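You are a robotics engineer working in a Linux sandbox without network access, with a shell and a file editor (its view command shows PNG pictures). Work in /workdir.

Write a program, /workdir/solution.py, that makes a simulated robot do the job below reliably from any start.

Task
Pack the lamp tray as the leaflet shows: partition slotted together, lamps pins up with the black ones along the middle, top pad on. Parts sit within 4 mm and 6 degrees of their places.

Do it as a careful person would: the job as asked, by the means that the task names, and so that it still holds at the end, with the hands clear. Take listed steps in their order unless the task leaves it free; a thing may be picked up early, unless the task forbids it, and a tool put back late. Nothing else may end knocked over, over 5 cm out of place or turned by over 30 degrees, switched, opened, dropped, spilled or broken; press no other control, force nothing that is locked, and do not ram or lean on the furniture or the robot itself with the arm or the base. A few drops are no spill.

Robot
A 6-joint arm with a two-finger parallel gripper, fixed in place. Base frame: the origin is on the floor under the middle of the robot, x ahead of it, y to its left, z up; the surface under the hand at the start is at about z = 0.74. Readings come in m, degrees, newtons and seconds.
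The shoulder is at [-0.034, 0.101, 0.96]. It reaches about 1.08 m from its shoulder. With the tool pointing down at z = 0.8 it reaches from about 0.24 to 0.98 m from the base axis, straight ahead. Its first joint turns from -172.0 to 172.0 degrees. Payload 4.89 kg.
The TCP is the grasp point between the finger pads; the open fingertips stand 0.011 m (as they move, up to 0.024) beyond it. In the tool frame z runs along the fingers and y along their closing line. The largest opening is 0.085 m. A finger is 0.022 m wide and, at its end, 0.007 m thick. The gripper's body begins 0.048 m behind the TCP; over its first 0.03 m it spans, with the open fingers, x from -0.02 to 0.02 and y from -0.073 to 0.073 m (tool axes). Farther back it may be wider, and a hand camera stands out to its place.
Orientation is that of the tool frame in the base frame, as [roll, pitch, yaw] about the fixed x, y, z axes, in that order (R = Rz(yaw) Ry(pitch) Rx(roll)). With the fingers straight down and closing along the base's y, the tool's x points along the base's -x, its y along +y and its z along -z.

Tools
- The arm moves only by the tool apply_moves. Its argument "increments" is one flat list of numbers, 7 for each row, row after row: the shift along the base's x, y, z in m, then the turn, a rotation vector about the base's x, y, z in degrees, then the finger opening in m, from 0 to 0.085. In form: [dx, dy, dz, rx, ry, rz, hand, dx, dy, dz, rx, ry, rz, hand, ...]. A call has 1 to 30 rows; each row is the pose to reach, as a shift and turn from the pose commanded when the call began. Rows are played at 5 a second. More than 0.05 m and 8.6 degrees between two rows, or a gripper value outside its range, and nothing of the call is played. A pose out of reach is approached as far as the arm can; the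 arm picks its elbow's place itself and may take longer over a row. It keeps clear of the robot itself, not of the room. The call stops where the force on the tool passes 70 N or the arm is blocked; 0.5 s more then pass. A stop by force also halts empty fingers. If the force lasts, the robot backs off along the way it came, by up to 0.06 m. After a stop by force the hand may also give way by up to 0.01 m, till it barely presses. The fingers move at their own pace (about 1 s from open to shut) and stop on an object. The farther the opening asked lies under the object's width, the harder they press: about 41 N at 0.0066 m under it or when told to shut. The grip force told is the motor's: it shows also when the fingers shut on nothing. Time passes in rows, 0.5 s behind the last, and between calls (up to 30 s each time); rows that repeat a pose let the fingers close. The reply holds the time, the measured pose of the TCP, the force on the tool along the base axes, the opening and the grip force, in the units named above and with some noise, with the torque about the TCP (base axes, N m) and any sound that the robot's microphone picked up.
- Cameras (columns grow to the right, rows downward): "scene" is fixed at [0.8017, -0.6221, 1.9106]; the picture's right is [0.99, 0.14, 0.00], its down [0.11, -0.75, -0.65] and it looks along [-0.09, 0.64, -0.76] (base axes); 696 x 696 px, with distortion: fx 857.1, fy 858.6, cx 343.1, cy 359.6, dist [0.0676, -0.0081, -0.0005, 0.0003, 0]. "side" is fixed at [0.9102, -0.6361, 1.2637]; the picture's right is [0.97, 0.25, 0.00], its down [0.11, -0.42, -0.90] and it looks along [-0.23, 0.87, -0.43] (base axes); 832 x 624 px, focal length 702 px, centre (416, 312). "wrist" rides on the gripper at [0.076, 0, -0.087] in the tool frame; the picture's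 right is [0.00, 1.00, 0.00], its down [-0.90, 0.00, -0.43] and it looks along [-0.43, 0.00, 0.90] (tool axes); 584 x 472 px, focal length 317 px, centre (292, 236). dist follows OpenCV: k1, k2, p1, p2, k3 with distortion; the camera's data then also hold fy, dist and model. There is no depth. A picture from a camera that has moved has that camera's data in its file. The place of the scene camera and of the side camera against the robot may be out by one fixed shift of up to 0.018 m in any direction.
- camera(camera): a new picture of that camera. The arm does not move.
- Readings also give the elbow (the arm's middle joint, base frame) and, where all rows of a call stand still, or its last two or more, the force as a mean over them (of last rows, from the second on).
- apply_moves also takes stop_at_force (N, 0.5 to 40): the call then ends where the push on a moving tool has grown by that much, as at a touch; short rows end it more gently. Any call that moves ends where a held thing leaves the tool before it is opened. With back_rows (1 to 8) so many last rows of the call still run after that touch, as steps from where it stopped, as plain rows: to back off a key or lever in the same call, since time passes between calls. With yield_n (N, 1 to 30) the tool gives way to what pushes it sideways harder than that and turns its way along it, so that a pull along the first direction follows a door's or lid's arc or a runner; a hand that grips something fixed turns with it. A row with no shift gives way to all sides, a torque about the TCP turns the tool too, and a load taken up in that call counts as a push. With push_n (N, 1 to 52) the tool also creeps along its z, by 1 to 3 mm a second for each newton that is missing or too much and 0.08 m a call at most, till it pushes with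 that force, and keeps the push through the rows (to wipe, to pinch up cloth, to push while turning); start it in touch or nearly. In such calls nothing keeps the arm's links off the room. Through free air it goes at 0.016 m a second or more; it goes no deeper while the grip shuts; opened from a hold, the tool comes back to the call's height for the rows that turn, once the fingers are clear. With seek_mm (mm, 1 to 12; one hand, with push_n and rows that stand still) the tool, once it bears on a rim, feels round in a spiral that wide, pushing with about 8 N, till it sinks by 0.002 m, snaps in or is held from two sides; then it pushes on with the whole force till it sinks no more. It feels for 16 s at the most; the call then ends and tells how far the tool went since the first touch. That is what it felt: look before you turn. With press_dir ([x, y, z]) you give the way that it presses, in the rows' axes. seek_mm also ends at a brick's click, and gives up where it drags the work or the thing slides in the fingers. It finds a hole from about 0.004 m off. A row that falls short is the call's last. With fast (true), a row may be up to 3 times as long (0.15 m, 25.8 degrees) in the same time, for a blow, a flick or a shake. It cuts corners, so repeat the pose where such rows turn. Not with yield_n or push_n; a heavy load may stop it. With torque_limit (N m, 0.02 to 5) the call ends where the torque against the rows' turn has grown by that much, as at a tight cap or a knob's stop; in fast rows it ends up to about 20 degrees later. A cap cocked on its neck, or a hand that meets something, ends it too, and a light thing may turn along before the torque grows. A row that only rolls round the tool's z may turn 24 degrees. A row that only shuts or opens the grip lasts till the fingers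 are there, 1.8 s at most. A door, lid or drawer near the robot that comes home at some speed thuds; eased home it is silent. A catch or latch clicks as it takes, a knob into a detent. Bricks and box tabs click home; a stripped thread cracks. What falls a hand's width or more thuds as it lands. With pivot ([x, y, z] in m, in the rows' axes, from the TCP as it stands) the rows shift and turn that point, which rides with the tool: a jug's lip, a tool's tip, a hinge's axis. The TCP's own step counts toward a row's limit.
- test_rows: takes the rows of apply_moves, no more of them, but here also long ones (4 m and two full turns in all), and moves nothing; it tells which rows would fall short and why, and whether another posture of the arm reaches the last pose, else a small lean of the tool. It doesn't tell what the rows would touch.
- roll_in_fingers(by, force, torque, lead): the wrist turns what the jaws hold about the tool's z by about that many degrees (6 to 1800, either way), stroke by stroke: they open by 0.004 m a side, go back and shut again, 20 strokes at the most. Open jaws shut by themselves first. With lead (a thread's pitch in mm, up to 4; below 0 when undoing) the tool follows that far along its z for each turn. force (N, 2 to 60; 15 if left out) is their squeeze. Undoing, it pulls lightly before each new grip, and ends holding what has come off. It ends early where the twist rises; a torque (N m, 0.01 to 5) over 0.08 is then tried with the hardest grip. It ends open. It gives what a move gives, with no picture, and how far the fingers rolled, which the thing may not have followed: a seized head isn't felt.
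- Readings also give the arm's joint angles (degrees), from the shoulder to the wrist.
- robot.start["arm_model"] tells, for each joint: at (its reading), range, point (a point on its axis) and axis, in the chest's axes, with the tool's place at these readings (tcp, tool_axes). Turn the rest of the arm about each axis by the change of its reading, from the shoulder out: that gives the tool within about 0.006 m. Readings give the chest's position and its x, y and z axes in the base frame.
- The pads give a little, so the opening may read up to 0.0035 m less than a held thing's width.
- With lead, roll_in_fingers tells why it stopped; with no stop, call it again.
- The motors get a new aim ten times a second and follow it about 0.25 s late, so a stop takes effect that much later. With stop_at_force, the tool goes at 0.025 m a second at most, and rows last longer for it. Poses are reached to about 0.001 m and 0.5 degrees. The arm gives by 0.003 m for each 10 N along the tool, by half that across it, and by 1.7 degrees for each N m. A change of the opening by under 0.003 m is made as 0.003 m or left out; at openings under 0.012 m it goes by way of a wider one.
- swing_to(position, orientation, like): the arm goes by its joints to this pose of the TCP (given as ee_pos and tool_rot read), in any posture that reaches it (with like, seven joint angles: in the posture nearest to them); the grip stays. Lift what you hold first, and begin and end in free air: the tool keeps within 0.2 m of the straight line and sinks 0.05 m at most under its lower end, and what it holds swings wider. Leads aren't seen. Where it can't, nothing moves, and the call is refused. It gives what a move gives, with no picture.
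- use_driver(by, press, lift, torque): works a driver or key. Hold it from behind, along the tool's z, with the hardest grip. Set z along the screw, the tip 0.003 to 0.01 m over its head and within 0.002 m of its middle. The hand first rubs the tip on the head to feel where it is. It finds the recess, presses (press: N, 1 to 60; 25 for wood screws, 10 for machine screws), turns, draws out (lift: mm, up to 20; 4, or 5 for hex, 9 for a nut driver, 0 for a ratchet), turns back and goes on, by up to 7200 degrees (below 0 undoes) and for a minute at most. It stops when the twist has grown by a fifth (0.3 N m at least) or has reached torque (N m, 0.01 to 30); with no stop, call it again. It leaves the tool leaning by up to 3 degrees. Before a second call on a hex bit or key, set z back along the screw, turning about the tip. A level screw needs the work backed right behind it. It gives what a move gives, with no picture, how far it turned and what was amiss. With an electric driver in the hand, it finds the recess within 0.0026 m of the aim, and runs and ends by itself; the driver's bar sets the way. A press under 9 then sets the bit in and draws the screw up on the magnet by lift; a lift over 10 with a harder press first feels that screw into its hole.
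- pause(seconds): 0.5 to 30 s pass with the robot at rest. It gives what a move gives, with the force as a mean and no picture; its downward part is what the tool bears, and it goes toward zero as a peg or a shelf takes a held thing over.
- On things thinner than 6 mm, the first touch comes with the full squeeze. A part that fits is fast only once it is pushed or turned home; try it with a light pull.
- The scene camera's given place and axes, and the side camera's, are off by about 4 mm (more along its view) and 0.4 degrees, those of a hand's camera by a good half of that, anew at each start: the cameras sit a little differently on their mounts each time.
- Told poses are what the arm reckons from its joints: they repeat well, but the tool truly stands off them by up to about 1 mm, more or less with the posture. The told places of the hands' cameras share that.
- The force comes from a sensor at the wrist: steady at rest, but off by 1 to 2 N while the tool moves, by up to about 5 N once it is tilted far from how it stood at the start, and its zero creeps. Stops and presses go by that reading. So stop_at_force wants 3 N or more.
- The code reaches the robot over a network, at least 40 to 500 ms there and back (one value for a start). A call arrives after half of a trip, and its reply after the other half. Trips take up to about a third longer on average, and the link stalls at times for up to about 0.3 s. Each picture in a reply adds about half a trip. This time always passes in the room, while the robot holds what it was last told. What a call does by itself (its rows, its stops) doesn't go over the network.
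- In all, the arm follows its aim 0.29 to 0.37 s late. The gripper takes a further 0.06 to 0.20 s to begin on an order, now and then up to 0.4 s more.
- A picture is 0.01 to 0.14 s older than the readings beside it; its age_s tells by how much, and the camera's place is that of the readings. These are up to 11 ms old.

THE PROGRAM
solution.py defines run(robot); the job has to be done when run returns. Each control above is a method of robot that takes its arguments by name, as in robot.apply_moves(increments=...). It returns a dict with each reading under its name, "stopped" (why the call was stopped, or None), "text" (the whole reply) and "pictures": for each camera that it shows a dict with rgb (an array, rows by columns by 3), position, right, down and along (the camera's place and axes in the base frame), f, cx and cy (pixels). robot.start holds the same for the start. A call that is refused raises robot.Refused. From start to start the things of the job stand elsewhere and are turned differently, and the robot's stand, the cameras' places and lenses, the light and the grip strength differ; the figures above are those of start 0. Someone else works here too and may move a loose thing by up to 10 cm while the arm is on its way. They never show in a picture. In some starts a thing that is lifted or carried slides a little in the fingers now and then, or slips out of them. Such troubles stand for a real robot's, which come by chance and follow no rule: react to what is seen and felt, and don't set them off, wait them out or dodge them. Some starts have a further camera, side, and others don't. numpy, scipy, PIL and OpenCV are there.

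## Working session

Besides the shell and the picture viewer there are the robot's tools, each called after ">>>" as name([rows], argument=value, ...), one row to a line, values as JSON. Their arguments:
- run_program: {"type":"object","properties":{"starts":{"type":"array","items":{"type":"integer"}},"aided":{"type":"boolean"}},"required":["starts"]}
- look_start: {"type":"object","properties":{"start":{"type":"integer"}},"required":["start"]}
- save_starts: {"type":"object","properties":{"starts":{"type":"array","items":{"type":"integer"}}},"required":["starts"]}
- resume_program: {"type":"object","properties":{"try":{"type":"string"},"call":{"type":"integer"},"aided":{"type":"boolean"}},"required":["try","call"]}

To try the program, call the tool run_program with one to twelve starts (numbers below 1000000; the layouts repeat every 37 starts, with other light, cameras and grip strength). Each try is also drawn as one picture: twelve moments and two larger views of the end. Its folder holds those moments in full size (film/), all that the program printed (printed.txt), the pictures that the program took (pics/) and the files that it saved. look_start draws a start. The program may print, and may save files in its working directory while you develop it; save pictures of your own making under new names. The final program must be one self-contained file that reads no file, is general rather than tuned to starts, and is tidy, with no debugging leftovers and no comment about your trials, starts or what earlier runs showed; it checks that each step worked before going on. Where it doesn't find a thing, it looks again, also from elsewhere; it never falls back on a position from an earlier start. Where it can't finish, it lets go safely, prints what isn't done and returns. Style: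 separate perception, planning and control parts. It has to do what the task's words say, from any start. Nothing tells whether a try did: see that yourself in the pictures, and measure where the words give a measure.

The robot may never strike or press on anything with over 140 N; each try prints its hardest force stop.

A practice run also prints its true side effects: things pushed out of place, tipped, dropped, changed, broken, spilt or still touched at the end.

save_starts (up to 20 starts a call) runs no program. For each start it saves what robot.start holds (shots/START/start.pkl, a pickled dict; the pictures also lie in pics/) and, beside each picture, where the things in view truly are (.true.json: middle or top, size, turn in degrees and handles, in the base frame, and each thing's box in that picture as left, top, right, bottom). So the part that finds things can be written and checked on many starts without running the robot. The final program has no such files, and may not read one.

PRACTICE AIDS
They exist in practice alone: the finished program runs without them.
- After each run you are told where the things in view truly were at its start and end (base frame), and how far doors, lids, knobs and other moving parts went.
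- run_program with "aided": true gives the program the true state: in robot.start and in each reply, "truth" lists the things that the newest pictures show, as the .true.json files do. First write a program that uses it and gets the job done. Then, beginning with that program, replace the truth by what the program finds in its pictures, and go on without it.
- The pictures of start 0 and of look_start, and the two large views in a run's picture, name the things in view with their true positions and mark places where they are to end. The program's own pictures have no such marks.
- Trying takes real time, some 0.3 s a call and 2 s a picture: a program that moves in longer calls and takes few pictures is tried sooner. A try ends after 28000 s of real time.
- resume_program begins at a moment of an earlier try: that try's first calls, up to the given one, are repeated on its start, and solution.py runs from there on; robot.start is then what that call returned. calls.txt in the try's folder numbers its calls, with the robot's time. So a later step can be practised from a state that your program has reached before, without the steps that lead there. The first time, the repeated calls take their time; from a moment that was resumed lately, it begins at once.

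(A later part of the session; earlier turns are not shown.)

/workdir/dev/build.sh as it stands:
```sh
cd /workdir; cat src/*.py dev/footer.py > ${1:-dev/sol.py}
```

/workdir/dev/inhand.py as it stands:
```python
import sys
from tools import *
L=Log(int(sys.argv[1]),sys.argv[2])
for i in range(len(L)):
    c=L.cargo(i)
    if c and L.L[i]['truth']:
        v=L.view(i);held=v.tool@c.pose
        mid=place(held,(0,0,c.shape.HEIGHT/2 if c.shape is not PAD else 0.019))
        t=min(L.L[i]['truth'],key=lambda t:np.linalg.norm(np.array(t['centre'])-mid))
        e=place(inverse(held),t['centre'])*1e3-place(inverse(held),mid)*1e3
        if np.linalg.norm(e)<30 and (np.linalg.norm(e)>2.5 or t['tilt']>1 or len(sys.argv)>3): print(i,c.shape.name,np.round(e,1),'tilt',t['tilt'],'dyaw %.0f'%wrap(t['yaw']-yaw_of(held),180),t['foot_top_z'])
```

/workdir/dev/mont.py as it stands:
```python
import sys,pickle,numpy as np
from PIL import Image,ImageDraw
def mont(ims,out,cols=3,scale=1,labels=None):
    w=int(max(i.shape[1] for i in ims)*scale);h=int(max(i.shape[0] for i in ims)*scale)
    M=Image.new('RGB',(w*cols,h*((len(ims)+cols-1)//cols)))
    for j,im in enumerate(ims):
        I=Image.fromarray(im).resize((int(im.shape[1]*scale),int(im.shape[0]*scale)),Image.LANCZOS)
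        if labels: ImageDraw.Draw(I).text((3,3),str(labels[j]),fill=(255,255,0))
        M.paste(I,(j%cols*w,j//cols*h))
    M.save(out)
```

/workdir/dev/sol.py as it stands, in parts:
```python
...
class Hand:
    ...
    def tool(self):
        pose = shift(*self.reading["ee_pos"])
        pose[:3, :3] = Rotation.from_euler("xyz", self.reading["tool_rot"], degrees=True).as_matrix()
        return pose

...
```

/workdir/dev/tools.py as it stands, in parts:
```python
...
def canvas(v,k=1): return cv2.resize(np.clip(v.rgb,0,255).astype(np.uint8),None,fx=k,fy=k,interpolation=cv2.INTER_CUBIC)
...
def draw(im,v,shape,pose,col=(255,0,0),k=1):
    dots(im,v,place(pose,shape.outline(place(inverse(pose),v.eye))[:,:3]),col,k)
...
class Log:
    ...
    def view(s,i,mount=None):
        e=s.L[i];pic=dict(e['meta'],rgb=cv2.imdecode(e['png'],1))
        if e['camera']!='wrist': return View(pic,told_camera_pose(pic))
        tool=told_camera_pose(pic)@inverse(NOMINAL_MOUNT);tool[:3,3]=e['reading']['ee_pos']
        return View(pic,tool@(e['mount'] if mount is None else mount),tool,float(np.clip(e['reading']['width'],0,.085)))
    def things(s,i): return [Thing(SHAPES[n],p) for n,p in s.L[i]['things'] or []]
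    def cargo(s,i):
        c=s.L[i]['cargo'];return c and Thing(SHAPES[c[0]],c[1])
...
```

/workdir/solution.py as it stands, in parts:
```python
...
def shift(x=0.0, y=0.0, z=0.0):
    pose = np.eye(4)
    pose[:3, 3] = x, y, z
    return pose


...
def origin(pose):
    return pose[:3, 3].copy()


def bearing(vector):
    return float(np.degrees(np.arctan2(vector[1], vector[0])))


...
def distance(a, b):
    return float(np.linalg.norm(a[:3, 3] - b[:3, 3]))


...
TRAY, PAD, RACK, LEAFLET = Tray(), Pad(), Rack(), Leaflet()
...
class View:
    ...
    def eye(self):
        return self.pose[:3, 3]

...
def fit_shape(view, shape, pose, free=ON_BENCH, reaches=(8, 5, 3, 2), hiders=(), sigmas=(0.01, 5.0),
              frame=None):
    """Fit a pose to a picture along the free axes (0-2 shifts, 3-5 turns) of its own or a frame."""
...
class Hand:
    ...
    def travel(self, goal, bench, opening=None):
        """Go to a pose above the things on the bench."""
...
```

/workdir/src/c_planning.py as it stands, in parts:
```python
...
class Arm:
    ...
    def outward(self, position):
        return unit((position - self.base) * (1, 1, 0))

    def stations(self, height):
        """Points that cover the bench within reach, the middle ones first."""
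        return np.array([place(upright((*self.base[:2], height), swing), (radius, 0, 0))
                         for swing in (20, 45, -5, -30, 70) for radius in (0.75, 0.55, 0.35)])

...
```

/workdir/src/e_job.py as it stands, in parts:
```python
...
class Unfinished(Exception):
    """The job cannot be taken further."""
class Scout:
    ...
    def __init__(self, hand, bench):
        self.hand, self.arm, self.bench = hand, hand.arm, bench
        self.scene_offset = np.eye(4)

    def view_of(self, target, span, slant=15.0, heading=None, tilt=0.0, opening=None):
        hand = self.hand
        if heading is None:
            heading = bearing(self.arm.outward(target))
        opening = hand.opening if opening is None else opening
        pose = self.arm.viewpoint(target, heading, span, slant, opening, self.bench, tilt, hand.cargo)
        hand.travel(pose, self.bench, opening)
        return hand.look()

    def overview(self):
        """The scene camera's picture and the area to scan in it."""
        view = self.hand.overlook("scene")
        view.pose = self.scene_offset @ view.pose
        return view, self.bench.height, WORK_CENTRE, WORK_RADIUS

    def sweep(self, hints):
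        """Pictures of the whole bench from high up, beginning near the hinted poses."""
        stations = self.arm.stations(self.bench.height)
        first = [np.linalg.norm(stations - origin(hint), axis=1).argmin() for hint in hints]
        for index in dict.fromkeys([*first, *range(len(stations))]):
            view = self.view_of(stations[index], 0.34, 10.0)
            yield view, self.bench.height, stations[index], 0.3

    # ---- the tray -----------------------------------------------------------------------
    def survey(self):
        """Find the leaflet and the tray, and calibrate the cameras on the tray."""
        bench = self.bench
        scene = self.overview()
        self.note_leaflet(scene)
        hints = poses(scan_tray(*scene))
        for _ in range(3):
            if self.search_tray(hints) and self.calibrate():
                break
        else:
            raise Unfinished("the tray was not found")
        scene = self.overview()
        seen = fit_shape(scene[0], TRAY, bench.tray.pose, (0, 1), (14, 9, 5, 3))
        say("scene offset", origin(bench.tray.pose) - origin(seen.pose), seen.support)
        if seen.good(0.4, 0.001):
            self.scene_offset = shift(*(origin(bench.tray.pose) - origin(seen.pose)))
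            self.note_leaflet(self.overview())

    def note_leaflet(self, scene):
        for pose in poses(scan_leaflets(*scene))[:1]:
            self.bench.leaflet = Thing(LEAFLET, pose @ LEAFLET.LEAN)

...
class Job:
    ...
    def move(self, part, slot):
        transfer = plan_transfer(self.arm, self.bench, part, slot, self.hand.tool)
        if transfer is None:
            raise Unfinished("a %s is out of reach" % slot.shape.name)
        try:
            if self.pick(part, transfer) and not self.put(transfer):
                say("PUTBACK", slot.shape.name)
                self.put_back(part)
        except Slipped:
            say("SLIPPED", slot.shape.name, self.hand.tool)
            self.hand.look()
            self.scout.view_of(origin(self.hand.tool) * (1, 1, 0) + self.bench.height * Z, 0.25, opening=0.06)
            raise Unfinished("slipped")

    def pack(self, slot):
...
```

View /workdir/v/a.png

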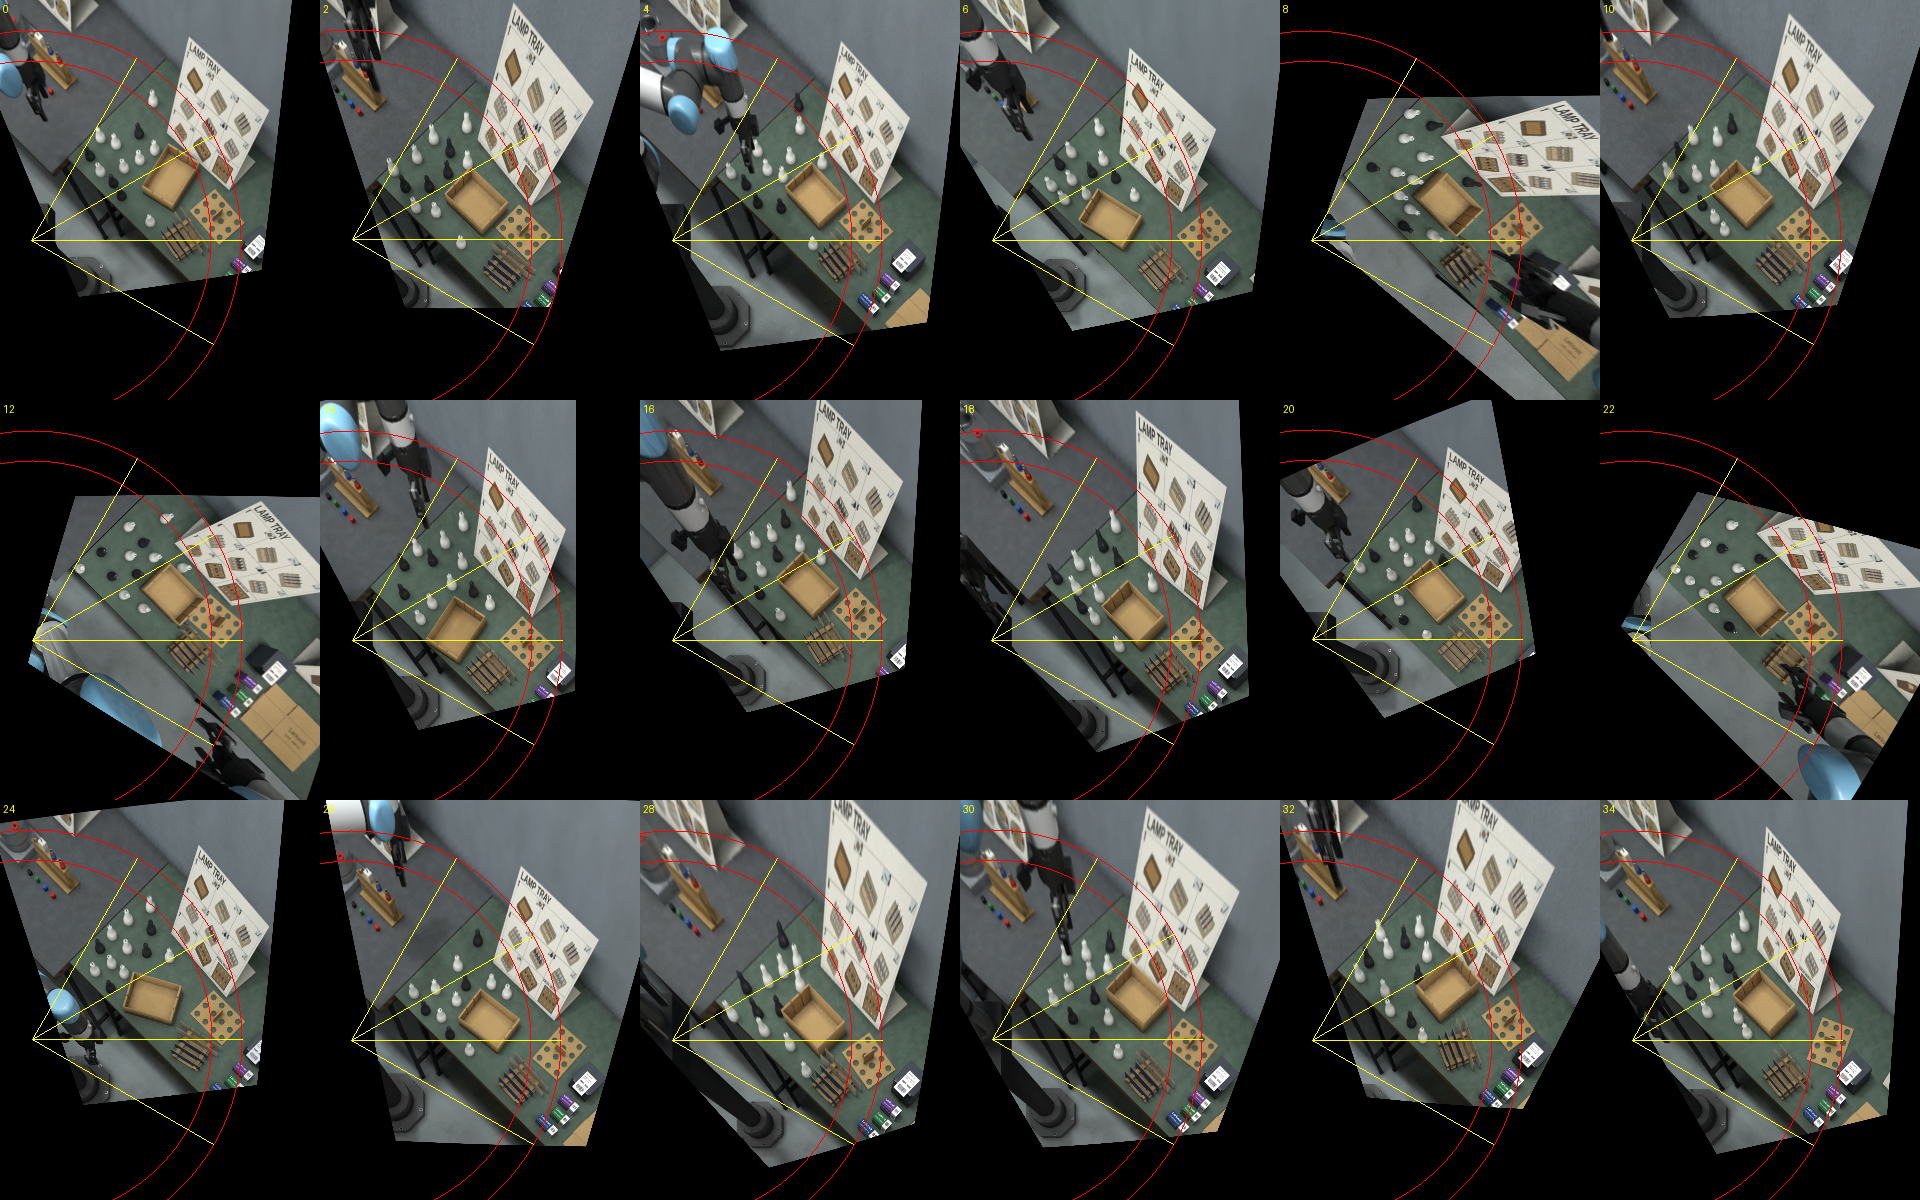

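```bash
cd /workdir && python3 - <<'E'
s=open('src/c_planning.py').read()
s=s.replace("for swing in (20, 45, -5, -30, 70) for radius in (0.75, 0.55, 0.35)])","for swing in (20, 42, -2, -24, 62) for radius in (0.65, 0.47, 0.3, 0.83, 1.0)])")
open('src/c_planning.py','w').write(s)
s=open('src/e_job.py').read()
s=s.replace('''        self.scene_offset = np.eye(4)
''','''        self.home, self.scene_offset = hand.tool, np.eye(4)
        self.veers = itertools.cycle((0, 25, -25))
''')
s=s.replace('''        """The scene camera's picture and the area to scan in it."""
''','''        """The scene camera's picture, with the arm out of its way, and the area to scan in it."""
        if distance(self.hand.tool, self.home) > 0.01:
            self.hand.travel(self.home, self.bench)
''')
s=s.replace('''        stations = self.arm.stations(self.bench.height)
''','''        stations, veer = self.arm.stations(self.bench.height), next(self.veers)
''')
s=s.replace('''            view = self.view_of(stations[index], 0.34, 10.0)
            yield view, self.bench.height, stations[index], 0.3
''','''            station = stations[index]
            far = np.linalg.norm((station - self.arm.base)[:2]) > 0.9
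            heading = bearing(self.arm.outward(station)) + veer
            yield self.view_of(station, 0.34, 10.0, heading, 25 * far, 0.06), self.bench.height, station, 0.4
''')
s=s.replace('''        opening = hand.opening if opening is None else opening
''','''        if opening is None or hand.cargo is not None:
            opening = hand.opening
''')
s=s.replace('''        scene = self.overview()
        seen = fit_shape(scene[0], TRAY''','''        scene = self.overview()
        seen = fit_shape(scene[0], TRAY''')
s=s.replace('''            self.scene_offset = shift(*(origin(bench.tray.pose) - origin(seen.pose)))
            self.note_leaflet(self.overview())
''','''            self.scene_offset = shift(*(origin(bench.tray.pose) - origin(seen.pose)))
            scene[0].pose = self.scene_offset @ scene[0].pose
            self.note_leaflet(scene)
''')
s=s.replace('''            raise Unfinished("slipped")
''','')
open('src/e_job.py','w').write(s)
E
bash dev/build.sh solution.py
```

```text
(no output)
```

>>> run_program(starts=[29,6,2,3,4,5,7,8], aided=true)

```text
start 29: the program ran to its end; ended at 839 s after 418 calls; force stops 0; side effects: none; picture: runs/009_start29/film.png
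truly, at the start (base frame, m): lamp tray middle [0.825, 0.231, 0.764], turned -45.0 degrees; long partition strip middle [0.938, -0.034, 0.766], turned -41.0 degrees; long partition strip middle [0.96, -0.008, 0.766], turned -41.0 degrees; short partition strip middle [0.871, -0.111, 0.766], turned -41.0 degrees; short partition strip middle [0.893, -0.085, 0.766], turned -41.0 degrees; short partition strip middle [0.915, -0.06, 0.766], turned -41.0 degrees; white spot lamp middle [0.715, 0.114, 0.769], turned 81.0 degrees; white spot lamp middle [0.439, 0.35, 0.769], turned -180.0 degrees; white spot lamp middle [0.653, 0.312, 0.769], turned -45.0 degrees; white spot lamp middle [0.622, 0.425, 0.769], turned -82.0 degrees; black spot lamp middle [0.555, 0.225, 0.769], turned 92.0 degrees; black spot lamp middle [0.504, 0.425, 0.769], turned 10.0 degrees; black spot lamp middle [0.621, 0.16, 0.769], turned 137.0 degrees; black spot lamp middle [0.776, 0.599, 0.769], turned -123.0 degrees; white spot lamp middle [0.567, 0.348, 0.769], turned 155.0 degrees; white spot lamp middle [0.566, 0.49, 0.769], turned -166.0 degrees
truly, at the end (base frame, m): lamp tray middle [0.824, 0.23, 0.764], turned -45.0 degrees; long partition strip middle [0.804, 0.21, 0.762], turned -45.0 degrees; long partition strip middle [0.845, 0.25, 0.762], turned -45.0 degrees; short partition strip middle [0.865, 0.19, 0.762], turned 45.0 degrees; short partition strip middle [0.784, 0.271, 0.762], turned 45.0 degrees; short partition strip middle [0.824, 0.231, 0.762], turned 45.0 degrees; white spot lamp middle [0.804, 0.331, 0.773], turned 135.0 degrees; white spot lamp middle [0.844, 0.13, 0.773], turned 136.0 degrees; white spot lamp middle [0.844, 0.291, 0.773], turned -46.0 degrees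; white spot lamp middle [0.926, 0.211, 0.773], turned -44.0 degrees; black spot lamp middle [0.803, 0.25, 0.773], turned 135.0 degrees; black spot lamp middle [0.885, 0.17, 0.773], turned -44.0 degrees; black spot lamp middle [0.762, 0.29, 0.773], turned 134.0 degrees; black spot lamp middle [0.845, 0.21, 0.773], turned -42.0 degrees; white spot lamp middle [0.723, 0.25, 0.773], turned 135.0 degrees; white spot lamp middle [0.804, 0.17, 0.773], turned 137.0 degrees
                                                                                                                                                                                                                                                                                                                                                                                                                                                                                                                                                                                                                                                                                                                                                                                                                                                                                                                                                                                                                                                                                                                                                                                                                                                                                                                                                                                                                                                                                                                                                                                                                                                                                                                                                                                                                                                                                                                                                                                                         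                                                                                                                                                                                                                                                                                                                                                                                                                                                                                           
SUMMARY packed 18 events ['NOTFOUND white lamp', 'SHORT 6']
cpu 20.104732165 calls 418 pics 94

start 6: the program ran to its end; ended at 977 s after 478 calls; force stops 0; side effects: none; picture: runs/009_start6/film.png
truly, at the start (base frame, m): lamp tray middle [0.675, 0.081, 0.764], turned -32.0 degrees; long partition strip middle [0.936, -0.127, 0.766], turned -49.0 degrees; long partition strip middle [0.962, -0.105, 0.766], turned -49.0 degrees; short partition strip middle [0.86, -0.194, 0.766], turned -49.0 degrees; short partition strip middle [0.885, -0.172, 0.766], turned -49.0 degrees; short partition strip middle [0.911, -0.15, 0.766], turned -49.0 degrees; white spot lamp middle [0.442, 0.194, 0.769], turned -7.0 degrees; white spot lamp middle [0.381, 0.259, 0.769], turned -167.0 degrees; white spot lamp middle [0.551, 0.218, 0.769], turned -135.0 degrees; white spot lamp middle [0.633, 0.386, 0.769], turned -165.0 degrees; black spot lamp middle [0.42, 0.365, 0.769], turned -30.0 degrees; black spot lamp middle [0.577, 0.328, 0.769], turned -51.0 degrees; black spot lamp middle [0.734, 0.543, 0.769], turned -102.0 degrees; black spot lamp middle [0.693, 0.301, 0.769], turned -136.0 degrees; white spot lamp middle [0.479, 0.289, 0.769], turned 161.0 degrees; white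 spot lamp middle [0.477, 0.423, 0.769], turned -153.0 degrees
truly, at the end (base frame, m): lamp tray middle [0.675, 0.081, 0.764], turned -32.0 degrees; long partition strip middle [0.661, 0.057, 0.762], turned -32.0 degrees; long partition strip middle [0.691, 0.105, 0.762], turned -32.0 degrees; short partition strip middle [0.725, 0.051, 0.762], turned 59.0 degrees; short partition strip middle [0.627, 0.111, 0.762], turned 58.0 degrees; short partition strip middle [0.676, 0.081, 0.762], turned 58.0 degrees; white spot lamp middle [0.73, 0.115, 0.773], turned -31.0 degrees; white spot lamp middle [0.622, 0.047, 0.773], turned 149.0 degrees; white spot lamp middle [0.681, 0.145, 0.773], turned 148.0 degrees; white spot lamp middle [0.572, 0.078, 0.773], turned 148.0 degrees; black spot lamp middle [0.699, 0.065, 0.773], turned -32.0 degrees; black spot lamp middle [0.651, 0.096, 0.773], turned -32.0 degrees; black spot lamp middle [0.749, 0.036, 0.773], turned -34.0 degrees; black spot lamp middle [0.603, 0.127, 0.773], turned 148.0 degrees; white spot lamp middle [0.778, 0.084, 0.773], turned 148.0 degrees; white spot lamp middle [0.669, 0.018, 0.773], turned 149.0 degrees
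                                                                                                                                                                                                                                                                                                                                                                                                                                                                                                                                                                                                                                                                                                                                                                                                                                                                                                                                                                                                                                                                                                                                                                                                                                                                                                                                                                                                                                                                                                                                                                                                                                                                                                                                                                                                                                                                                                                                                                                                                                                                                                                                                                                                                                                                                                                                                        
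SUMMARY packed 17 events ['SLIPPED long strip', 'AGAIN long strip', 'NOTFOUND white lamp', 'REGRIP top pad', 'REGRIP top pad', 'REGRIP top pad', 'REGRIP top pad', 'REGRIP top pad', 'REGRIP top pad']
cpu 26.800201212 calls 478 pics 120

start 2: the program ran to its end; ended at 899 s after 452 calls; force stops 0; side effects: none; picture: runs/009_start2/film.png
truly, at the start (base frame, m): lamp tray middle [0.684, 0.153, 0.764], turned -44.0 degrees; long partition strip middle [0.848, -0.132, 0.766], turned -40.0 degrees; long partition strip middle [0.87, -0.106, 0.766], turned -40.0 degrees; short partition strip middle [0.783, -0.211, 0.766], turned -40.0 degrees; short partition strip middle [0.804, -0.184, 0.766], turned -40.0 degrees; short partition strip middle [0.826, -0.158, 0.766], turned -40.0 degrees; white spot lamp middle [0.487, 0.121, 0.769], turned 60.0 degrees; white spot lamp middle [0.279, 0.325, 0.769], turned -90.0 degrees; white spot lamp middle [0.609, -0.033, 0.769], turned 85.0 degrees; white spot lamp middle [0.388, 0.143, 0.769], turned 127.0 degrees; black spot lamp middle [0.453, 0.246, 0.769], turned -12.0 degrees; black spot lamp middle [0.335, 0.246, 0.769], turned -125.0 degrees; black spot lamp middle [0.545, 0.314, 0.769], turned 46.0 degrees; black spot lamp middle [0.555, 0.419, 0.769], turned 91.0 degrees; white spot lamp middle [0.394, 0.387, 0.769], turned -3.0 degrees; white spot lamp middle [0.637, 0.54, 0.769], turned -43.0 degrees
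truly, at the end (base frame, m): lamp tray middle [0.684, 0.154, 0.764], turned -43.0 degrees; long partition strip middle [0.665, 0.133, 0.762], turned -43.0 degrees; long partition strip middle [0.704, 0.175, 0.762], turned -43.0 degrees; short partition strip middle [0.725, 0.115, 0.762], turned 47.0 degrees; short partition strip middle [0.643, 0.193, 0.762], turned 47.0 degrees; short partition strip middle [0.684, 0.154, 0.762], turned 47.0 degrees; white spot lamp middle [0.661, 0.254, 0.773], turned 136.0 degrees; white spot lamp middle [0.708, 0.054, 0.773], turned 137.0 degrees; white spot lamp middle [0.702, 0.214, 0.773], turned 136.0 degrees; white spot lamp middle [0.745, 0.176, 0.773], turned 136.0 degrees; black spot lamp middle [0.746, 0.096, 0.773], turned -43.0 degrees; black spot lamp middle [0.705, 0.135, 0.773], turned 139.0 degrees; black spot lamp middle [0.622, 0.212, 0.773], turned -43.0 degrees; black spot lamp middle [0.663, 0.173, 0.773], turned 137.0 degrees; white spot lamp middle [0.786, 0.136, 0.773], turned -44.0 degrees; white spot lamp middle [0.666, 0.092, 0.773], turned -43.0 degrees
                                                                                                                                                                                                                                                                                                                                                                                                                                                                                                                                                                                                                                                                                                                                                                                                                                                                                                                                                                                                                                                                                                                                                                                                                                                                                                           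                                                                                                                                                                                                                                                                                                                                                                                                                                                                                                                                                                                                                                                                                                                                                                                                                                                                                                                                                                                                                                                                                                                                                     
SUMMARY packed 18 events ['REGRIP black lamp', 'SLIPPED black lamp', 'AGAIN black lamp']
cpu 24.831218341000003 calls 452 pics 109

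start 3: the program ran to its end; ended at 50 s after 32 calls; force stops 0; side effects: none; picture: runs/009_start3/film.png
truly, at the start (base frame, m): lamp tray middle [0.736, 0.07, 0.764], turned -46.0 degrees; long partition strip middle [0.907, -0.184, 0.766], turned -43.0 degrees; long partition strip middle [0.93, -0.159, 0.766], turned -43.0 degrees; short partition strip middle [0.838, -0.259, 0.766], turned -43.0 degrees; short partition strip middle [0.861, -0.234, 0.766], turned -43.0 degrees; short partition strip middle [0.884, -0.209, 0.766], turned -43.0 degrees; white spot lamp middle [0.5, 0.182, 0.769], turned -55.0 degrees; white spot lamp middle [0.336, 0.233, 0.769], turned -180.0 degrees; white spot lamp middle [0.799, 0.236, 0.769], turned -3.0 degrees; white spot lamp middle [0.648, 0.471, 0.769], turned 150.0 degrees; black spot lamp middle [0.44, 0.108, 0.769], turned -83.0 degrees; black spot lamp middle [0.595, -0.028, 0.769], turned 173.0 degrees; black spot lamp middle [0.628, 0.279, 0.769], turned 39.0 degrees; black spot lamp middle [0.594, 0.398, 0.769], turned -60.0 degrees; white spot lamp middle [0.41, 0.3, 0.769], turned -140.0 degrees; white spot lamp middle [0.59, 0.201, 0.769], turned 34.0 degrees
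truly, at the end (base frame, m): lamp tray middle [0.736, 0.07, 0.764], turned -46.0 degrees; long partition strip middle [0.907, -0.184, 0.766], turned -43.0 degrees; long partition strip middle [0.93, -0.159, 0.766], turned -43.0 degrees; short partition strip middle [0.838, -0.259, 0.766], turned -43.0 degrees; short partition strip middle [0.861, -0.234, 0.766], turned -43.0 degrees; short partition strip middle [0.884, -0.209, 0.766], turned -43.0 degrees; white spot lamp middle [0.5, 0.182, 0.769], turned -55.0 degrees; white spot lamp middle [0.336, 0.233, 0.769], turned -180.0 degrees; white spot lamp middle [0.799, 0.236, 0.769], turned -3.0 degrees; white spot lamp middle [0.648, 0.471, 0.769], turned 150.0 degrees; black spot lamp middle [0.44, 0.108, 0.769], turned -83.0 degrees; black spot lamp middle [0.595, -0.028, 0.769], turned 173.0 degrees; black spot lamp middle [0.628, 0.279, 0.769], turned 39.0 degrees; black spot lamp middle [0.594, 0.398, 0.769], turned -60.0 degrees; white spot lamp middle [0.41, 0.3, 0.769], turned -140.0 degrees; white spot lamp middle [0.59, 0.201, 0.769], turned 34.0 degrees
                                                                                                                                                                                                                                                                                                                                                                                                                                                                                                                                                                                                                                                                                                                                                                                                                                                                                                                                                                                                                                                                                                                                                                                                                                                                                                            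                                                                                                                                                                                                                                                                                                                                                                                                                                                                                                                                                                                                                                                                                                                                                                                                                                                                                                                                                                                                                                                                                   
SUMMARY packed 0 events ['NOTFOUND long strip', 'NOTFOUND long strip', 'NOTFOUND long strip', 'NOTFOUND long strip', 'NOTFOUND long strip', 'NOTFOUND long strip']
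cpu 4.734772659 calls 32 pics 17

start 4: the program ran to its end; ended at 1129 s after 503 calls; force stops 0; side effects: none; picture: runs/009_start4/film.png
truly, at the start (base frame, m): lamp tray middle [0.793, 0.196, 0.764], turned -47.0 degrees; long partition strip middle [0.938, -0.084, 0.766], turned -52.0 degrees; long partition strip middle [0.964, -0.063, 0.766], turned -52.0 degrees; short partition strip middle [0.857, -0.147, 0.766], turned -52.0 degrees; short partition strip middle [0.884, -0.126, 0.766], turned -52.0 degrees; short partition strip middle [0.911, -0.105, 0.766], turned -52.0 degrees; white spot lamp middle [0.778, -0.03, 0.769], turned -173.0 degrees; white spot lamp middle [0.372, 0.328, 0.769], turned -12.0 degrees; white spot lamp middle [0.552, 0.345, 0.769], turned 157.0 degrees; white spot lamp middle [0.63, 0.31, 0.769], turned 35.0 degrees; black spot lamp middle [0.619, 0.156, 0.769], turned 9.0 degrees; black spot lamp middle [0.445, 0.273, 0.769], turned 17.0 degrees; black spot lamp middle [0.503, 0.18, 0.769], turned -98.0 degrees; black spot lamp middle [0.707, 0.666, 0.769], turned -20.0 degrees; white spot lamp middle [0.668, 0.403, 0.769], turned 76.0 degrees; white spot lamp middle [0.716, 0.553, 0.769], turned 85.0 degrees
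truly, at the end (base frame, m): lamp tray middle [0.791, 0.195, 0.764], turned -47.0 degrees; long partition strip middle [0.77, 0.175, 0.762], turned -47.0 degrees; long partition strip middle [0.812, 0.214, 0.762], turned -47.0 degrees; short partition strip middle [0.83, 0.153, 0.762], turned 43.0 degrees; short partition strip middle [0.752, 0.236, 0.762], turned 43.0 degrees; short partition strip middle [0.791, 0.195, 0.762], turned 43.0 degrees; white spot lamp middle [0.775, 0.296, 0.773], turned 132.0 degrees; white spot lamp middle [0.769, 0.136, 0.773], turned -47.0 degrees; white spot lamp middle [0.891, 0.171, 0.773], turned 133.0 degrees; white spot lamp middle [0.814, 0.254, 0.773], turned -46.0 degrees; black spot lamp middle [0.733, 0.257, 0.773], turned -45.0 degrees; black spot lamp middle [0.81, 0.174, 0.773], turned -46.0 degrees; black spot lamp middle [0.771, 0.215, 0.773], turned -47.0 degrees; black spot lamp middle [0.848, 0.131, 0.773], turned -47.0 degrees; white spot lamp middle [0.853, 0.213, 0.773], turned 132.0 degrees; white spot lamp middle [0.691, 0.219, 0.773], turned 132.0 degrees
                                                                                                                                                                                                                                                                                                                                                                                                                                                                                                                                                                                                                                                                                                                                                                                                                                                                                                                                                                                                                                                                                                                                                                                                                                                                                                              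                                                                                                                                                                                                                                                                                                                                                                                                                                                                                                                                                                                                                                                                                                                                                                                                                                                                                                                                                                                                                                     
SUMMARY packed 18 events ['SLIPPED long strip', 'AGAIN long strip', 'SLIPPED short strip', 'AGAIN short strip', 'SHORT 39', 'REGRIP white lamp', 'SLIPPED white lamp', 'AGAIN white lamp', 'SHORT 7']
cpu 24.257936194000003 calls 503 pics 126

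start 5: the program ran to its end; ended at 849 s after 416 calls; force stops 0; side effects: none; picture: runs/009_start5/film.png
truly, at the start (base frame, m): lamp tray middle [0.732, 0.21, 0.764], turned -49.0 degrees; long partition strip middle [0.877, -0.04, 0.766], turned -33.0 degrees; long partition strip middle [0.895, -0.011, 0.766], turned -33.0 degrees; short partition strip middle [0.822, -0.126, 0.766], turned -33.0 degrees; short partition strip middle [0.84, -0.097, 0.766], turned -33.0 degrees; short partition strip middle [0.858, -0.068, 0.766], turned -33.0 degrees; white spot lamp middle [0.477, 0.205, 0.769], turned 18.0 degrees; white spot lamp middle [0.524, 0.277, 0.769], turned -123.0 degrees; white spot lamp middle [0.651, 0.076, 0.769], turned -110.0 degrees; white spot lamp middle [0.538, 0.437, 0.769], turned -63.0 degrees; black spot lamp middle [0.578, 0.334, 0.769], turned 155.0 degrees; black spot lamp middle [0.411, 0.308, 0.769], turned -19.0 degrees; black spot lamp middle [0.763, 0.383, 0.769], turned 135.0 degrees; black spot lamp middle [0.36, 0.395, 0.769], turned -46.0 degrees; white spot lamp middle [0.457, 0.408, 0.769], turned 135.0 degrees; white spot lamp middle [0.618, 0.505, 0.769], turned -159.0 degrees
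truly, at the end (base frame, m): lamp tray middle [0.732, 0.21, 0.764], turned -49.0 degrees; long partition strip middle [0.71, 0.192, 0.762], turned -49.0 degrees; long partition strip middle [0.753, 0.229, 0.762], turned -49.0 degrees; short partition strip middle [0.769, 0.167, 0.762], turned 41.0 degrees; short partition strip middle [0.694, 0.254, 0.762], turned 41.0 degrees; short partition strip middle [0.731, 0.21, 0.762], turned 41.0 degrees; white spot lamp middle [0.757, 0.269, 0.773], turned -48.0 degrees; white spot lamp middle [0.793, 0.226, 0.773], turned -51.0 degrees; white spot lamp middle [0.718, 0.312, 0.773], turned -51.0 degrees; white spot lamp middle [0.831, 0.182, 0.773], turned -50.0 degrees; black spot lamp middle [0.676, 0.275, 0.773], turned 130.0 degrees; black spot lamp middle [0.712, 0.231, 0.773], turned -50.0 degrees; black spot lamp middle [0.787, 0.145, 0.773], turned 130.0 degrees; black spot lamp middle [0.75, 0.188, 0.773], turned -50.0 degrees; white spot lamp middle [0.707, 0.152, 0.773], turned 129.0 degrees; white spot lamp middle [0.669, 0.195, 0.773], turned 131.0 degrees
                                                                                                                                                                                                                                                                                                                                                                                                                                                                                                                                                                                                                                                                                                                                                                                                                                                                                                                                                                                                                                                                                                                                                                                                                                                                                                               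                                                                                                                                                                                                                                                                                                                                                                                                                                                                                                                                                                                                                                                                                                                                                                                                                                                                                                                                                                                                                                                                                                                                                                   
SUMMARY packed 18 events ['NOTFOUND white lamp', 'NOTFOUND black lamp']
cpu 21.070002110999997 calls 416 pics 96

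start 7: the program ran to its end; ended at 953 s after 422 calls; force stops 0; side effects: none; picture: runs/009_start7/film.png
truly, at the start (base frame, m): lamp tray middle [0.716, 0.105, 0.764], turned -44.0 degrees; long partition strip middle [0.859, -0.172, 0.766], turned -43.0 degrees; long partition strip middle [0.883, -0.147, 0.766], turned -43.0 degrees; short partition strip middle [0.79, -0.246, 0.766], turned -43.0 degrees; short partition strip middle [0.813, -0.221, 0.766], turned -43.0 degrees; short partition strip middle [0.836, -0.196, 0.766], turned -43.0 degrees; white spot lamp middle [0.619, -0.059, 0.769], turned 88.0 degrees; white spot lamp middle [0.296, 0.293, 0.769], turned 95.0 degrees; white spot lamp middle [0.628, 0.267, 0.769], turned -163.0 degrees; white spot lamp middle [0.742, 0.474, 0.769], turned -50.0 degrees; black spot lamp middle [0.519, 0.237, 0.769], turned 62.0 degrees; black spot lamp middle [0.379, 0.254, 0.769], turned 0.0 degrees; black spot lamp middle [0.541, 0.064, 0.769], turned 118.0 degrees; black spot lamp middle [0.869, 0.178, 0.769], turned 26.0 degrees; white spot lamp middle [0.42, 0.167, 0.769], turned -114.0 degrees; white spot lamp middle [0.493, 0.379, 0.769], turned -141.0 degrees
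truly, at the end (base frame, m): lamp tray middle [0.715, 0.105, 0.764], turned -44.0 degrees; long partition strip middle [0.696, 0.084, 0.762], turned -44.0 degrees; long partition strip middle [0.735, 0.125, 0.762], turned -44.0 degrees; short partition strip middle [0.757, 0.065, 0.762], turned 46.0 degrees; short partition strip middle [0.675, 0.144, 0.762], turned 47.0 degrees; short partition strip middle [0.716, 0.105, 0.762], turned 46.0 degrees; white spot lamp middle [0.693, 0.205, 0.773], turned 135.0 degrees; white spot lamp middle [0.737, 0.004, 0.773], turned -45.0 degrees; white spot lamp middle [0.734, 0.165, 0.773], turned 136.0 degrees; white spot lamp middle [0.655, 0.083, 0.773], turned -44.0 degrees; black spot lamp middle [0.736, 0.084, 0.773], turned -44.0 degrees; black spot lamp middle [0.777, 0.045, 0.773], turned -43.0 degrees; black spot lamp middle [0.695, 0.125, 0.773], turned 137.0 degrees; black spot lamp middle [0.654, 0.164, 0.773], turned -44.0 degrees; white spot lamp middle [0.775, 0.126, 0.773], turned -44.0 degrees; white spot lamp middle [0.816, 0.086, 0.773], turned 138.0 degrees
                                                                                                                                                                                                                                                                                                                                                                                                                                                                                                                                                                                                                                                                                                                                                                                                                                                                                                                                                                                                                                                                                                                                                                                                                                                                                                           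                                                                                                                                                                                                                                                                                                                                                                                                                                                                                                                                                                                                                                                                                                                                                                                                                                                                                                                                                                                                                                                                                                                                                                     
SUMMARY packed 18 events ['SLIPPED white lamp', 'AGAIN white lamp', 'SHORT 3']
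cpu 21.837664569 calls 422 pics 100

start 8: the program ran to its end; ended at 846 s after 410 calls; force stops 0; side effects: none; picture: runs/009_start8/film.png
truly, at the start (base frame, m): lamp tray middle [0.707, 0.198, 0.764], turned -45.0 degrees; long partition strip middle [0.839, -0.088, 0.766], turned -51.0 degrees; long partition strip middle [0.866, -0.067, 0.766], turned -51.0 degrees; short partition strip middle [0.76, -0.152, 0.766], turned -51.0 degrees; short partition strip middle [0.786, -0.131, 0.766], turned -51.0 degrees; short partition strip middle [0.813, -0.11, 0.766], turned -51.0 degrees; white spot lamp middle [0.657, 0.036, 0.769], turned -163.0 degrees; white spot lamp middle [0.478, 0.341, 0.769], turned 5.0 degrees; white spot lamp middle [0.546, 0.16, 0.769], turned -111.0 degrees; white spot lamp middle [0.609, 0.416, 0.769], turned -172.0 degrees; black spot lamp middle [0.518, 0.076, 0.769], turned -143.0 degrees; black spot lamp middle [0.362, 0.363, 0.769], turned 16.0 degrees; black spot lamp middle [0.654, 0.567, 0.769], turned -105.0 degrees; black spot lamp middle [0.834, 0.292, 0.769], turned -96.0 degrees; white spot lamp middle [0.491, 0.229, 0.769], turned 176.0 degrees; white spot lamp middle [0.517, 0.506, 0.769], turned 41.0 degrees
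truly, at the end (base frame, m): lamp tray middle [0.706, 0.197, 0.764], turned -44.0 degrees; long partition strip middle [0.686, 0.176, 0.762], turned -45.0 degrees; long partition strip middle [0.726, 0.217, 0.762], turned -45.0 degrees; short partition strip middle [0.747, 0.157, 0.762], turned 46.0 degrees; short partition strip middle [0.666, 0.237, 0.762], turned 46.0 degrees; short partition strip middle [0.706, 0.196, 0.762], turned 46.0 degrees; white spot lamp middle [0.725, 0.258, 0.773], turned 135.0 degrees; white spot lamp middle [0.646, 0.176, 0.773], turned -43.0 degrees; white spot lamp middle [0.685, 0.297, 0.773], turned -46.0 degrees; white spot lamp middle [0.606, 0.216, 0.773], turned 136.0 degrees; black spot lamp middle [0.645, 0.257, 0.773], turned -46.0 degrees; black spot lamp middle [0.726, 0.177, 0.773], turned -43.0 degrees; black spot lamp middle [0.686, 0.217, 0.773], turned 135.0 degrees; black spot lamp middle [0.768, 0.137, 0.773], turned -44.0 degrees; white spot lamp middle [0.808, 0.177, 0.773], turned 137.0 degrees; white spot lamp middle [0.686, 0.136, 0.773], turned -44.0 degrees
                                                                                                                                                                                                                                                                                                                                                                                                                                                                                                                                                                                                                                                                                                                                                                                                                                                                                                                                                                                                                                                                                                                                                                                                                                                                                                           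                                                                                                                                                                                                                                                                                                                                                                                                                                                                                                                                                                                                                                                                                                                                                                                                                                                                                                                                                                                                                                                                                                                                                                                                                         
SUMMARY packed 18 events []
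cpu 21.424986853 calls 410 pics 96
```

```bash
cd /workdir
grep -v '^ *$' runs/009_start3/printed.txt | cut -c1-130 | sed -n 9,40p; echo; grep -v '^ *$' runs/009_start6/printed.txt | grep -A26 -m1 '    pad' | cut -c1-150; for s in 6 2 4 7; do echo "== $s"; grep -B4 -A2 'SLIPPED [a-z]* [a-z]* \[' runs/009_start$s/printed.txt | cut -c1-190;  python3 dev/inhand.py 9 $s; done; grep -B9 'REGRIP [bw]' runs/009_start[24]/printed.txt | grep -v SUMM| cut -c1-150 | grep 'packed\|PIC'
```

```text
PIC 7 call 15 wrist t 25.8
    calibrated [-0.4 2.8 0.5 | 0.2 -0.1 -0.0] [735.4 70.0 739.5 | 0.0 0.0 133.7] 0.8137
PIC 8 call 17 scene t 30.9
    scene offset [-0.02188367  0.00903643  0.        ] 0.5000
PIC 9 call 18 scene t 30.9
PIC 10 call 20 wrist t 36.0
    rack [858.0 -185.5 739.5 | 0.0 0.0 138.0] (0.9651 0.8161 0.4889 0.4327 0.5577)
PIC 11 call 22 wrist t 39.9
    rack [856.0 -183.5 739.5 | 0.0 0.0 137.0] (0.9322 0.8333 0.5319 0.4930 0.6146)
    strip Fit([815.2 -238.1 747.5 | 0.0 0.0 137.2] 0.61 10.00mm)
    NOTFOUND long strip
PIC 12 call 24 wrist t 41.9
    rack [854.0 -181.5 739.5 | 0.0 0.0 137.0] (0.9310 0.8269 0.4651 0.4928 0.5638)
    strip Fit([815.4 -238.2 747.5 | 0.0 0.0 137.1] 0.56 10.00mm)
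    NOTFOUND long strip
PIC 13 call 26 wrist t 44.0
    rack [854.0 -181.5 739.5 | 0.0 0.0 137.0] (0.9298 0.8269 0.4118 0.4923 0.5638)
    strip Fit([815.4 -238.2 747.5 | 0.0 0.0 137.2] 0.56 10.00mm)
    NOTFOUND long strip
PIC 14 call 28 wrist t 46.0
    rack [852.0 -179.5 739.5 | 0.0 0.0 137.0] (0.9286 0.8200 0.4490 0.4925 0.5435)
    strip Fit([815.5 -238.1 747.5 | 0.0 0.0 137.2] 0.54 10.00mm)
    NOTFOUND long strip
PIC 15 call 30 wrist t 48.1
    rack [852.0 -179.5 739.5 | 0.0 0.0 137.0] (0.9286 0.8200 0.4419 0.4925 0.5484)
    strip Fit([815.6 -238.3 747.5 | 0.0 0.0 137.2] 0.55 10.00mm)
    NOTFOUND long strip
PIC 16 call 32 wrist t 50.2
    rack [854.0 -181.5 739.5 | 0.0 0.0 137.0] (0.9286 0.8600 0.4500 0.4769 0.5543)
    strip Fit([815.3 -238.6 747.5 | 0.0 0.0 137.3] 0.55 10.00mm)
    NOTFOUND long strip
Not done: a long strip could not be put into its place

    pad Fit([1129.5 32.8 739.5 | 0.0 0.0 40.7] 1.00 0.06mm)
PIC 95 call 397 wrist t 810.1
    pad Fit([1129.4 32.6 739.5 | 0.0 0.0 40.7] 0.99 0.04mm)
PIC 96 call 400 wrist t 817.1
    above [-0.2 0.6 0.0 | 0.0 0.0 0.0] 1.0000 0.0000
    gripped 0.0178
PIC 97 call 410 wrist t 839.9
    tray [-0.3 -0.0 0.0 | 0.0 0.0 -0.1] 0.9970 0.0000
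    packed top pad [2.6 -1.7 13.5 | 0.0 -0.0 -0.0] 0.4884
PIC 98 call 412 wrist t 843.2
    tray [0.2 -0.1 0.0 | 0.0 0.0 -0.0] 0.9974 0.0000
    packed top pad [0.6 1.4 8.0 | -0.1 0.3 0.2] 0.1610
PIC 99 call 414 wrist t 847.7
    tray [-0.1 -0.2 0.0 | 0.0 0.0 -0.0] 0.9959 0.0001
    packed top pad [-11.1 2.7 13.7 | -4.3 0.0 -0.0] 0.3957
    REGRIP top pad
PIC 100 call 416 wrist t 852.3
    above [1.6 -2.1 0.0 | -0.0 0.0 0.0] 0.3712 0.0001
PIC 101 call 418 wrist t 855.5
    tray [0.1 0.3 0.0 | 0.0 0.0 -0.0] 1.0000 0.0000
    packed top pad [2.6 -1.7 13.3 | -0.0 -0.0 -0.0] 0.4922
PIC 102 call 420 wrist t 858.8
    tray [0.0 0.2 0.0 | 0.0 0.0 0.0] 1.0000 0.0000
    packed top pad [1.3 1.7 8.2 | -0.7 0.2 0.1] 0.1608
PIC 103 call 422 wrist t 863.4
    tray [-0.0 -0.3 0.0 | 0.0 0.0 -0.0] 0.9798 0.0001
    packed top pad [-12.3 1.6 13.3 | -2.5 0.0 -0.0] 0.4398
== 6
PIC 16 call 47 wrist t 96.7
    above [-0.0 0.1 0.0 | 0.0 0.0 0.0] 0.8936 0.0003
    gripped 0.0030
STOP call 52 stopped in row 6: the held thing left the tool; the commanded pose is now the measured one [0.9357, -0.1274, 0.8672] [-0.1, 0.8, -0.7] [-0.12, -0.01, 0.0] 0.0
    SLIPPED long strip [935.7 -127.4 866.7 | 74.4 163.7 0.0]
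PIC 17 call 54 wrist t 109.3
PIC 18 call 56 wrist t 112.3
== 2
PIC 66 call 268 wrist t 538.0
    above [-0.2 -0.4 0.0 | 0.0 0.0 -0.0] 0.7416 0.0001
    gripped 0.0221
STOP call 272 stopped in row 6: the held thing left the tool; the commanded pose is now the measured one [0.4537, 0.2464, 0.8278] [0.5, 0.2, -0.5] [-0.03, 0.1, 0.0] 0.0
    SLIPPED black lamp [453.7 246.4 827.9 | 52.5 -172.1 -0.3]
PIC 67 call 274 wrist t 548.1
PIC 68 call 276 wrist t 550.1
== 4
PIC 12 call 24 wrist t 50.2
    above [0.5 0.2 0.0 | 0.0 0.0 0.1] 0.9043 0.0002
    gripped 0.0028
STOP call 30 stopped in row 6: the held thing left the tool; the commanded pose is now the measured one [0.9648, -0.0626, 0.866] [-0.2, -0.1, 0.0] [0.02, -0.03, -0.01] 0.0
    SLIPPED long strip [964.8 -62.5 866.0 | -78.3 -162.1 0.0]
PIC 13 call 32 wrist t 67.1
PIC 14 call 34 wrist t 70.9
--
PIC 31 call 104 wrist t 233.7
    above [0.0 0.1 0.0 | 0.0 0.0 0.0] 0.8333 0.0001
    gripped 0.0028
STOP call 109 stopped in row 6: the held thing left the tool; the commanded pose is now the measured one [0.8838, -0.1252, 0.8657] [0.1, -0.1, 0.2] [0.0, 0.02, -0.01] 0.0
    SLIPPED short strip [883.7 -125.2 865.9 | -78.7 -161.8 -0.2]
PIC 32 call 111 wrist t 247.9
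PIC 33 call 113 wrist t 251.4
--
PIC 102 call 410 wrist t 922.6
    above [-0.1 -0.5 0.0 | 0.0 0.0 -0.0] 0.9663 0.0001
    gripped 0.0220
STOP call 416 stopped in row 12: the held thing left the tool; the commanded pose is now the measured on [0.706, 0.1659, 0.8836] [0.4, -0.3, 0.6] [0.03, 0.04, -0.03] 0.0
    SLIPPED white lamp [706.0 166.0 883.6 | 5.8 -179.9 -0.2]
PIC 103 call 418 wrist t 940.5
PIC 104 call 420 wrist t 943.2
== 7
PIC 49 call 197 wrist t 449.0
    above [-0.7 -0.5 0.0 | 0.0 0.0 -0.0] 0.9885 0.0001
    gripped 0.0220
STOP call 204 stopped in row 9: the held thing left the tool; the commanded pose is now the measured one [0.783, 0.1505, 0.8851] [0.0, -0.5, 0.2] [0.05, -0.01, 0.0] 0.0
    SLIPPED white lamp [783.0 150.5 885.1 | -7.8 179.5 0.3]
PIC 50 call 206 wrist t 468.4
PIC 51 call 208 wrist t 470.8
17 long strip [ 0.3  0.1 -3.4] tilt 0 dyaw -0 [0.821, 0.858]
runs/009_start2/printed.txt-PIC 59 call 241 wrist t 486.4
runs/009_start2/printed.txt-    packed black lamp [0.0 -0.5 0.0 | 0.0 0.0 6.0] 0.7665
runs/009_start2/printed.txt-PIC 60 call 243 wrist t 489.8
runs/009_start2/printed.txt-    packed black lamp [0.3 -0.8 0.0 | 0.0 0.0 8.0] 0.7467
runs/009_start2/printed.txt-PIC 61 call 245 wrist t 494.9
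runs/009_start2/printed.txt-    packed black lamp [-0.2 -0.5 0.0 | 0.0 0.0 6.0] 0.7831
runs/009_start2/printed.txt-PIC 107 call 450 wrist t 895.6
runs/009_start2/printed.txt-    packed top pad [1.2 -0.3 4.4 | 5.0 0.3 0.2] 0.6140
runs/009_start2/printed.txt-PIC 108 call 452 wrist t 898.7
runs/009_start2/printed.txt-    packed top pad [0.8 -0.0 -0.5 | -0.2 -0.0 0.3] 0.9959
runs/009_start4/printed.txt-PIC 59 call 220 wrist t 491.9
runs/009_start4/printed.txt-    packed white lamp [-0.3 0.0 0.0 | 0.0 0.0 6.0] 0.6718
runs/009_start4/printed.txt-PIC 60 call 222 wrist t 496.0
runs/009_start4/printed.txt-    packed white lamp [0.5 0.0 0.0 | 0.0 0.0 5.0] 0.7179
runs/009_start4/printed.txt-PIC 61 call 224 wrist t 501.7
runs/009_start4/printed.txt-    packed white lamp [-1.0 0.5 0.0 | 0.0 0.0 6.0] 0.4796
runs/009_start4/printed.txt-PIC 124 call 494 wrist t 1103.8
runs/009_start4/printed.txt-PIC 125 call 503 wrist t 1128.2
runs/009_start4/printed.txt-    packed top pad [-0.3 -0.0 -0.1 | -0.4 0.1 -0.1] 1.0000
```

```bash
cd /workdir && cat > dev/multi.py <<'E'
import sys
from tools import *
ims=[];lab=[];ov='o' in sys.argv
for a in sys.argv[1:]:
    if a=='o': continue
    n,st,idx=a.split('/');L=Log(int(n),st)
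    for i in map(int,idx.split(',')):
        v=L.view(i);im=canvas(v)
        if ov:
            for t in L.things(i):
                if len(t.shape.edges) or isinstance(t.shape,Lamp): draw(im,v,t.shape,t.pose)
            c=L.cargo(i)
            if c and v.tool is not None: draw(im,v,c.shape,v.tool@c.pose,(0,255,255))
        if im.shape[0]!=472: im=cv2.resize(im,(int(im.shape[1]*472/im.shape[0]),472))
        ims.append(im);lab.append(f'{n}/{st}/{i}')
mont(ims,'/workdir/v/a.png',3 if len(ims)<10 else 4,1 if len(ims)<10 else .75,labels=lab)
E
python3 dev/multi.py 9/6/17,18 9/4/13,14,32,33,103,104 9/7/50,51 9/3/10,11 9/6/96,97 9/2/107,108
```

```text
(no output)
```

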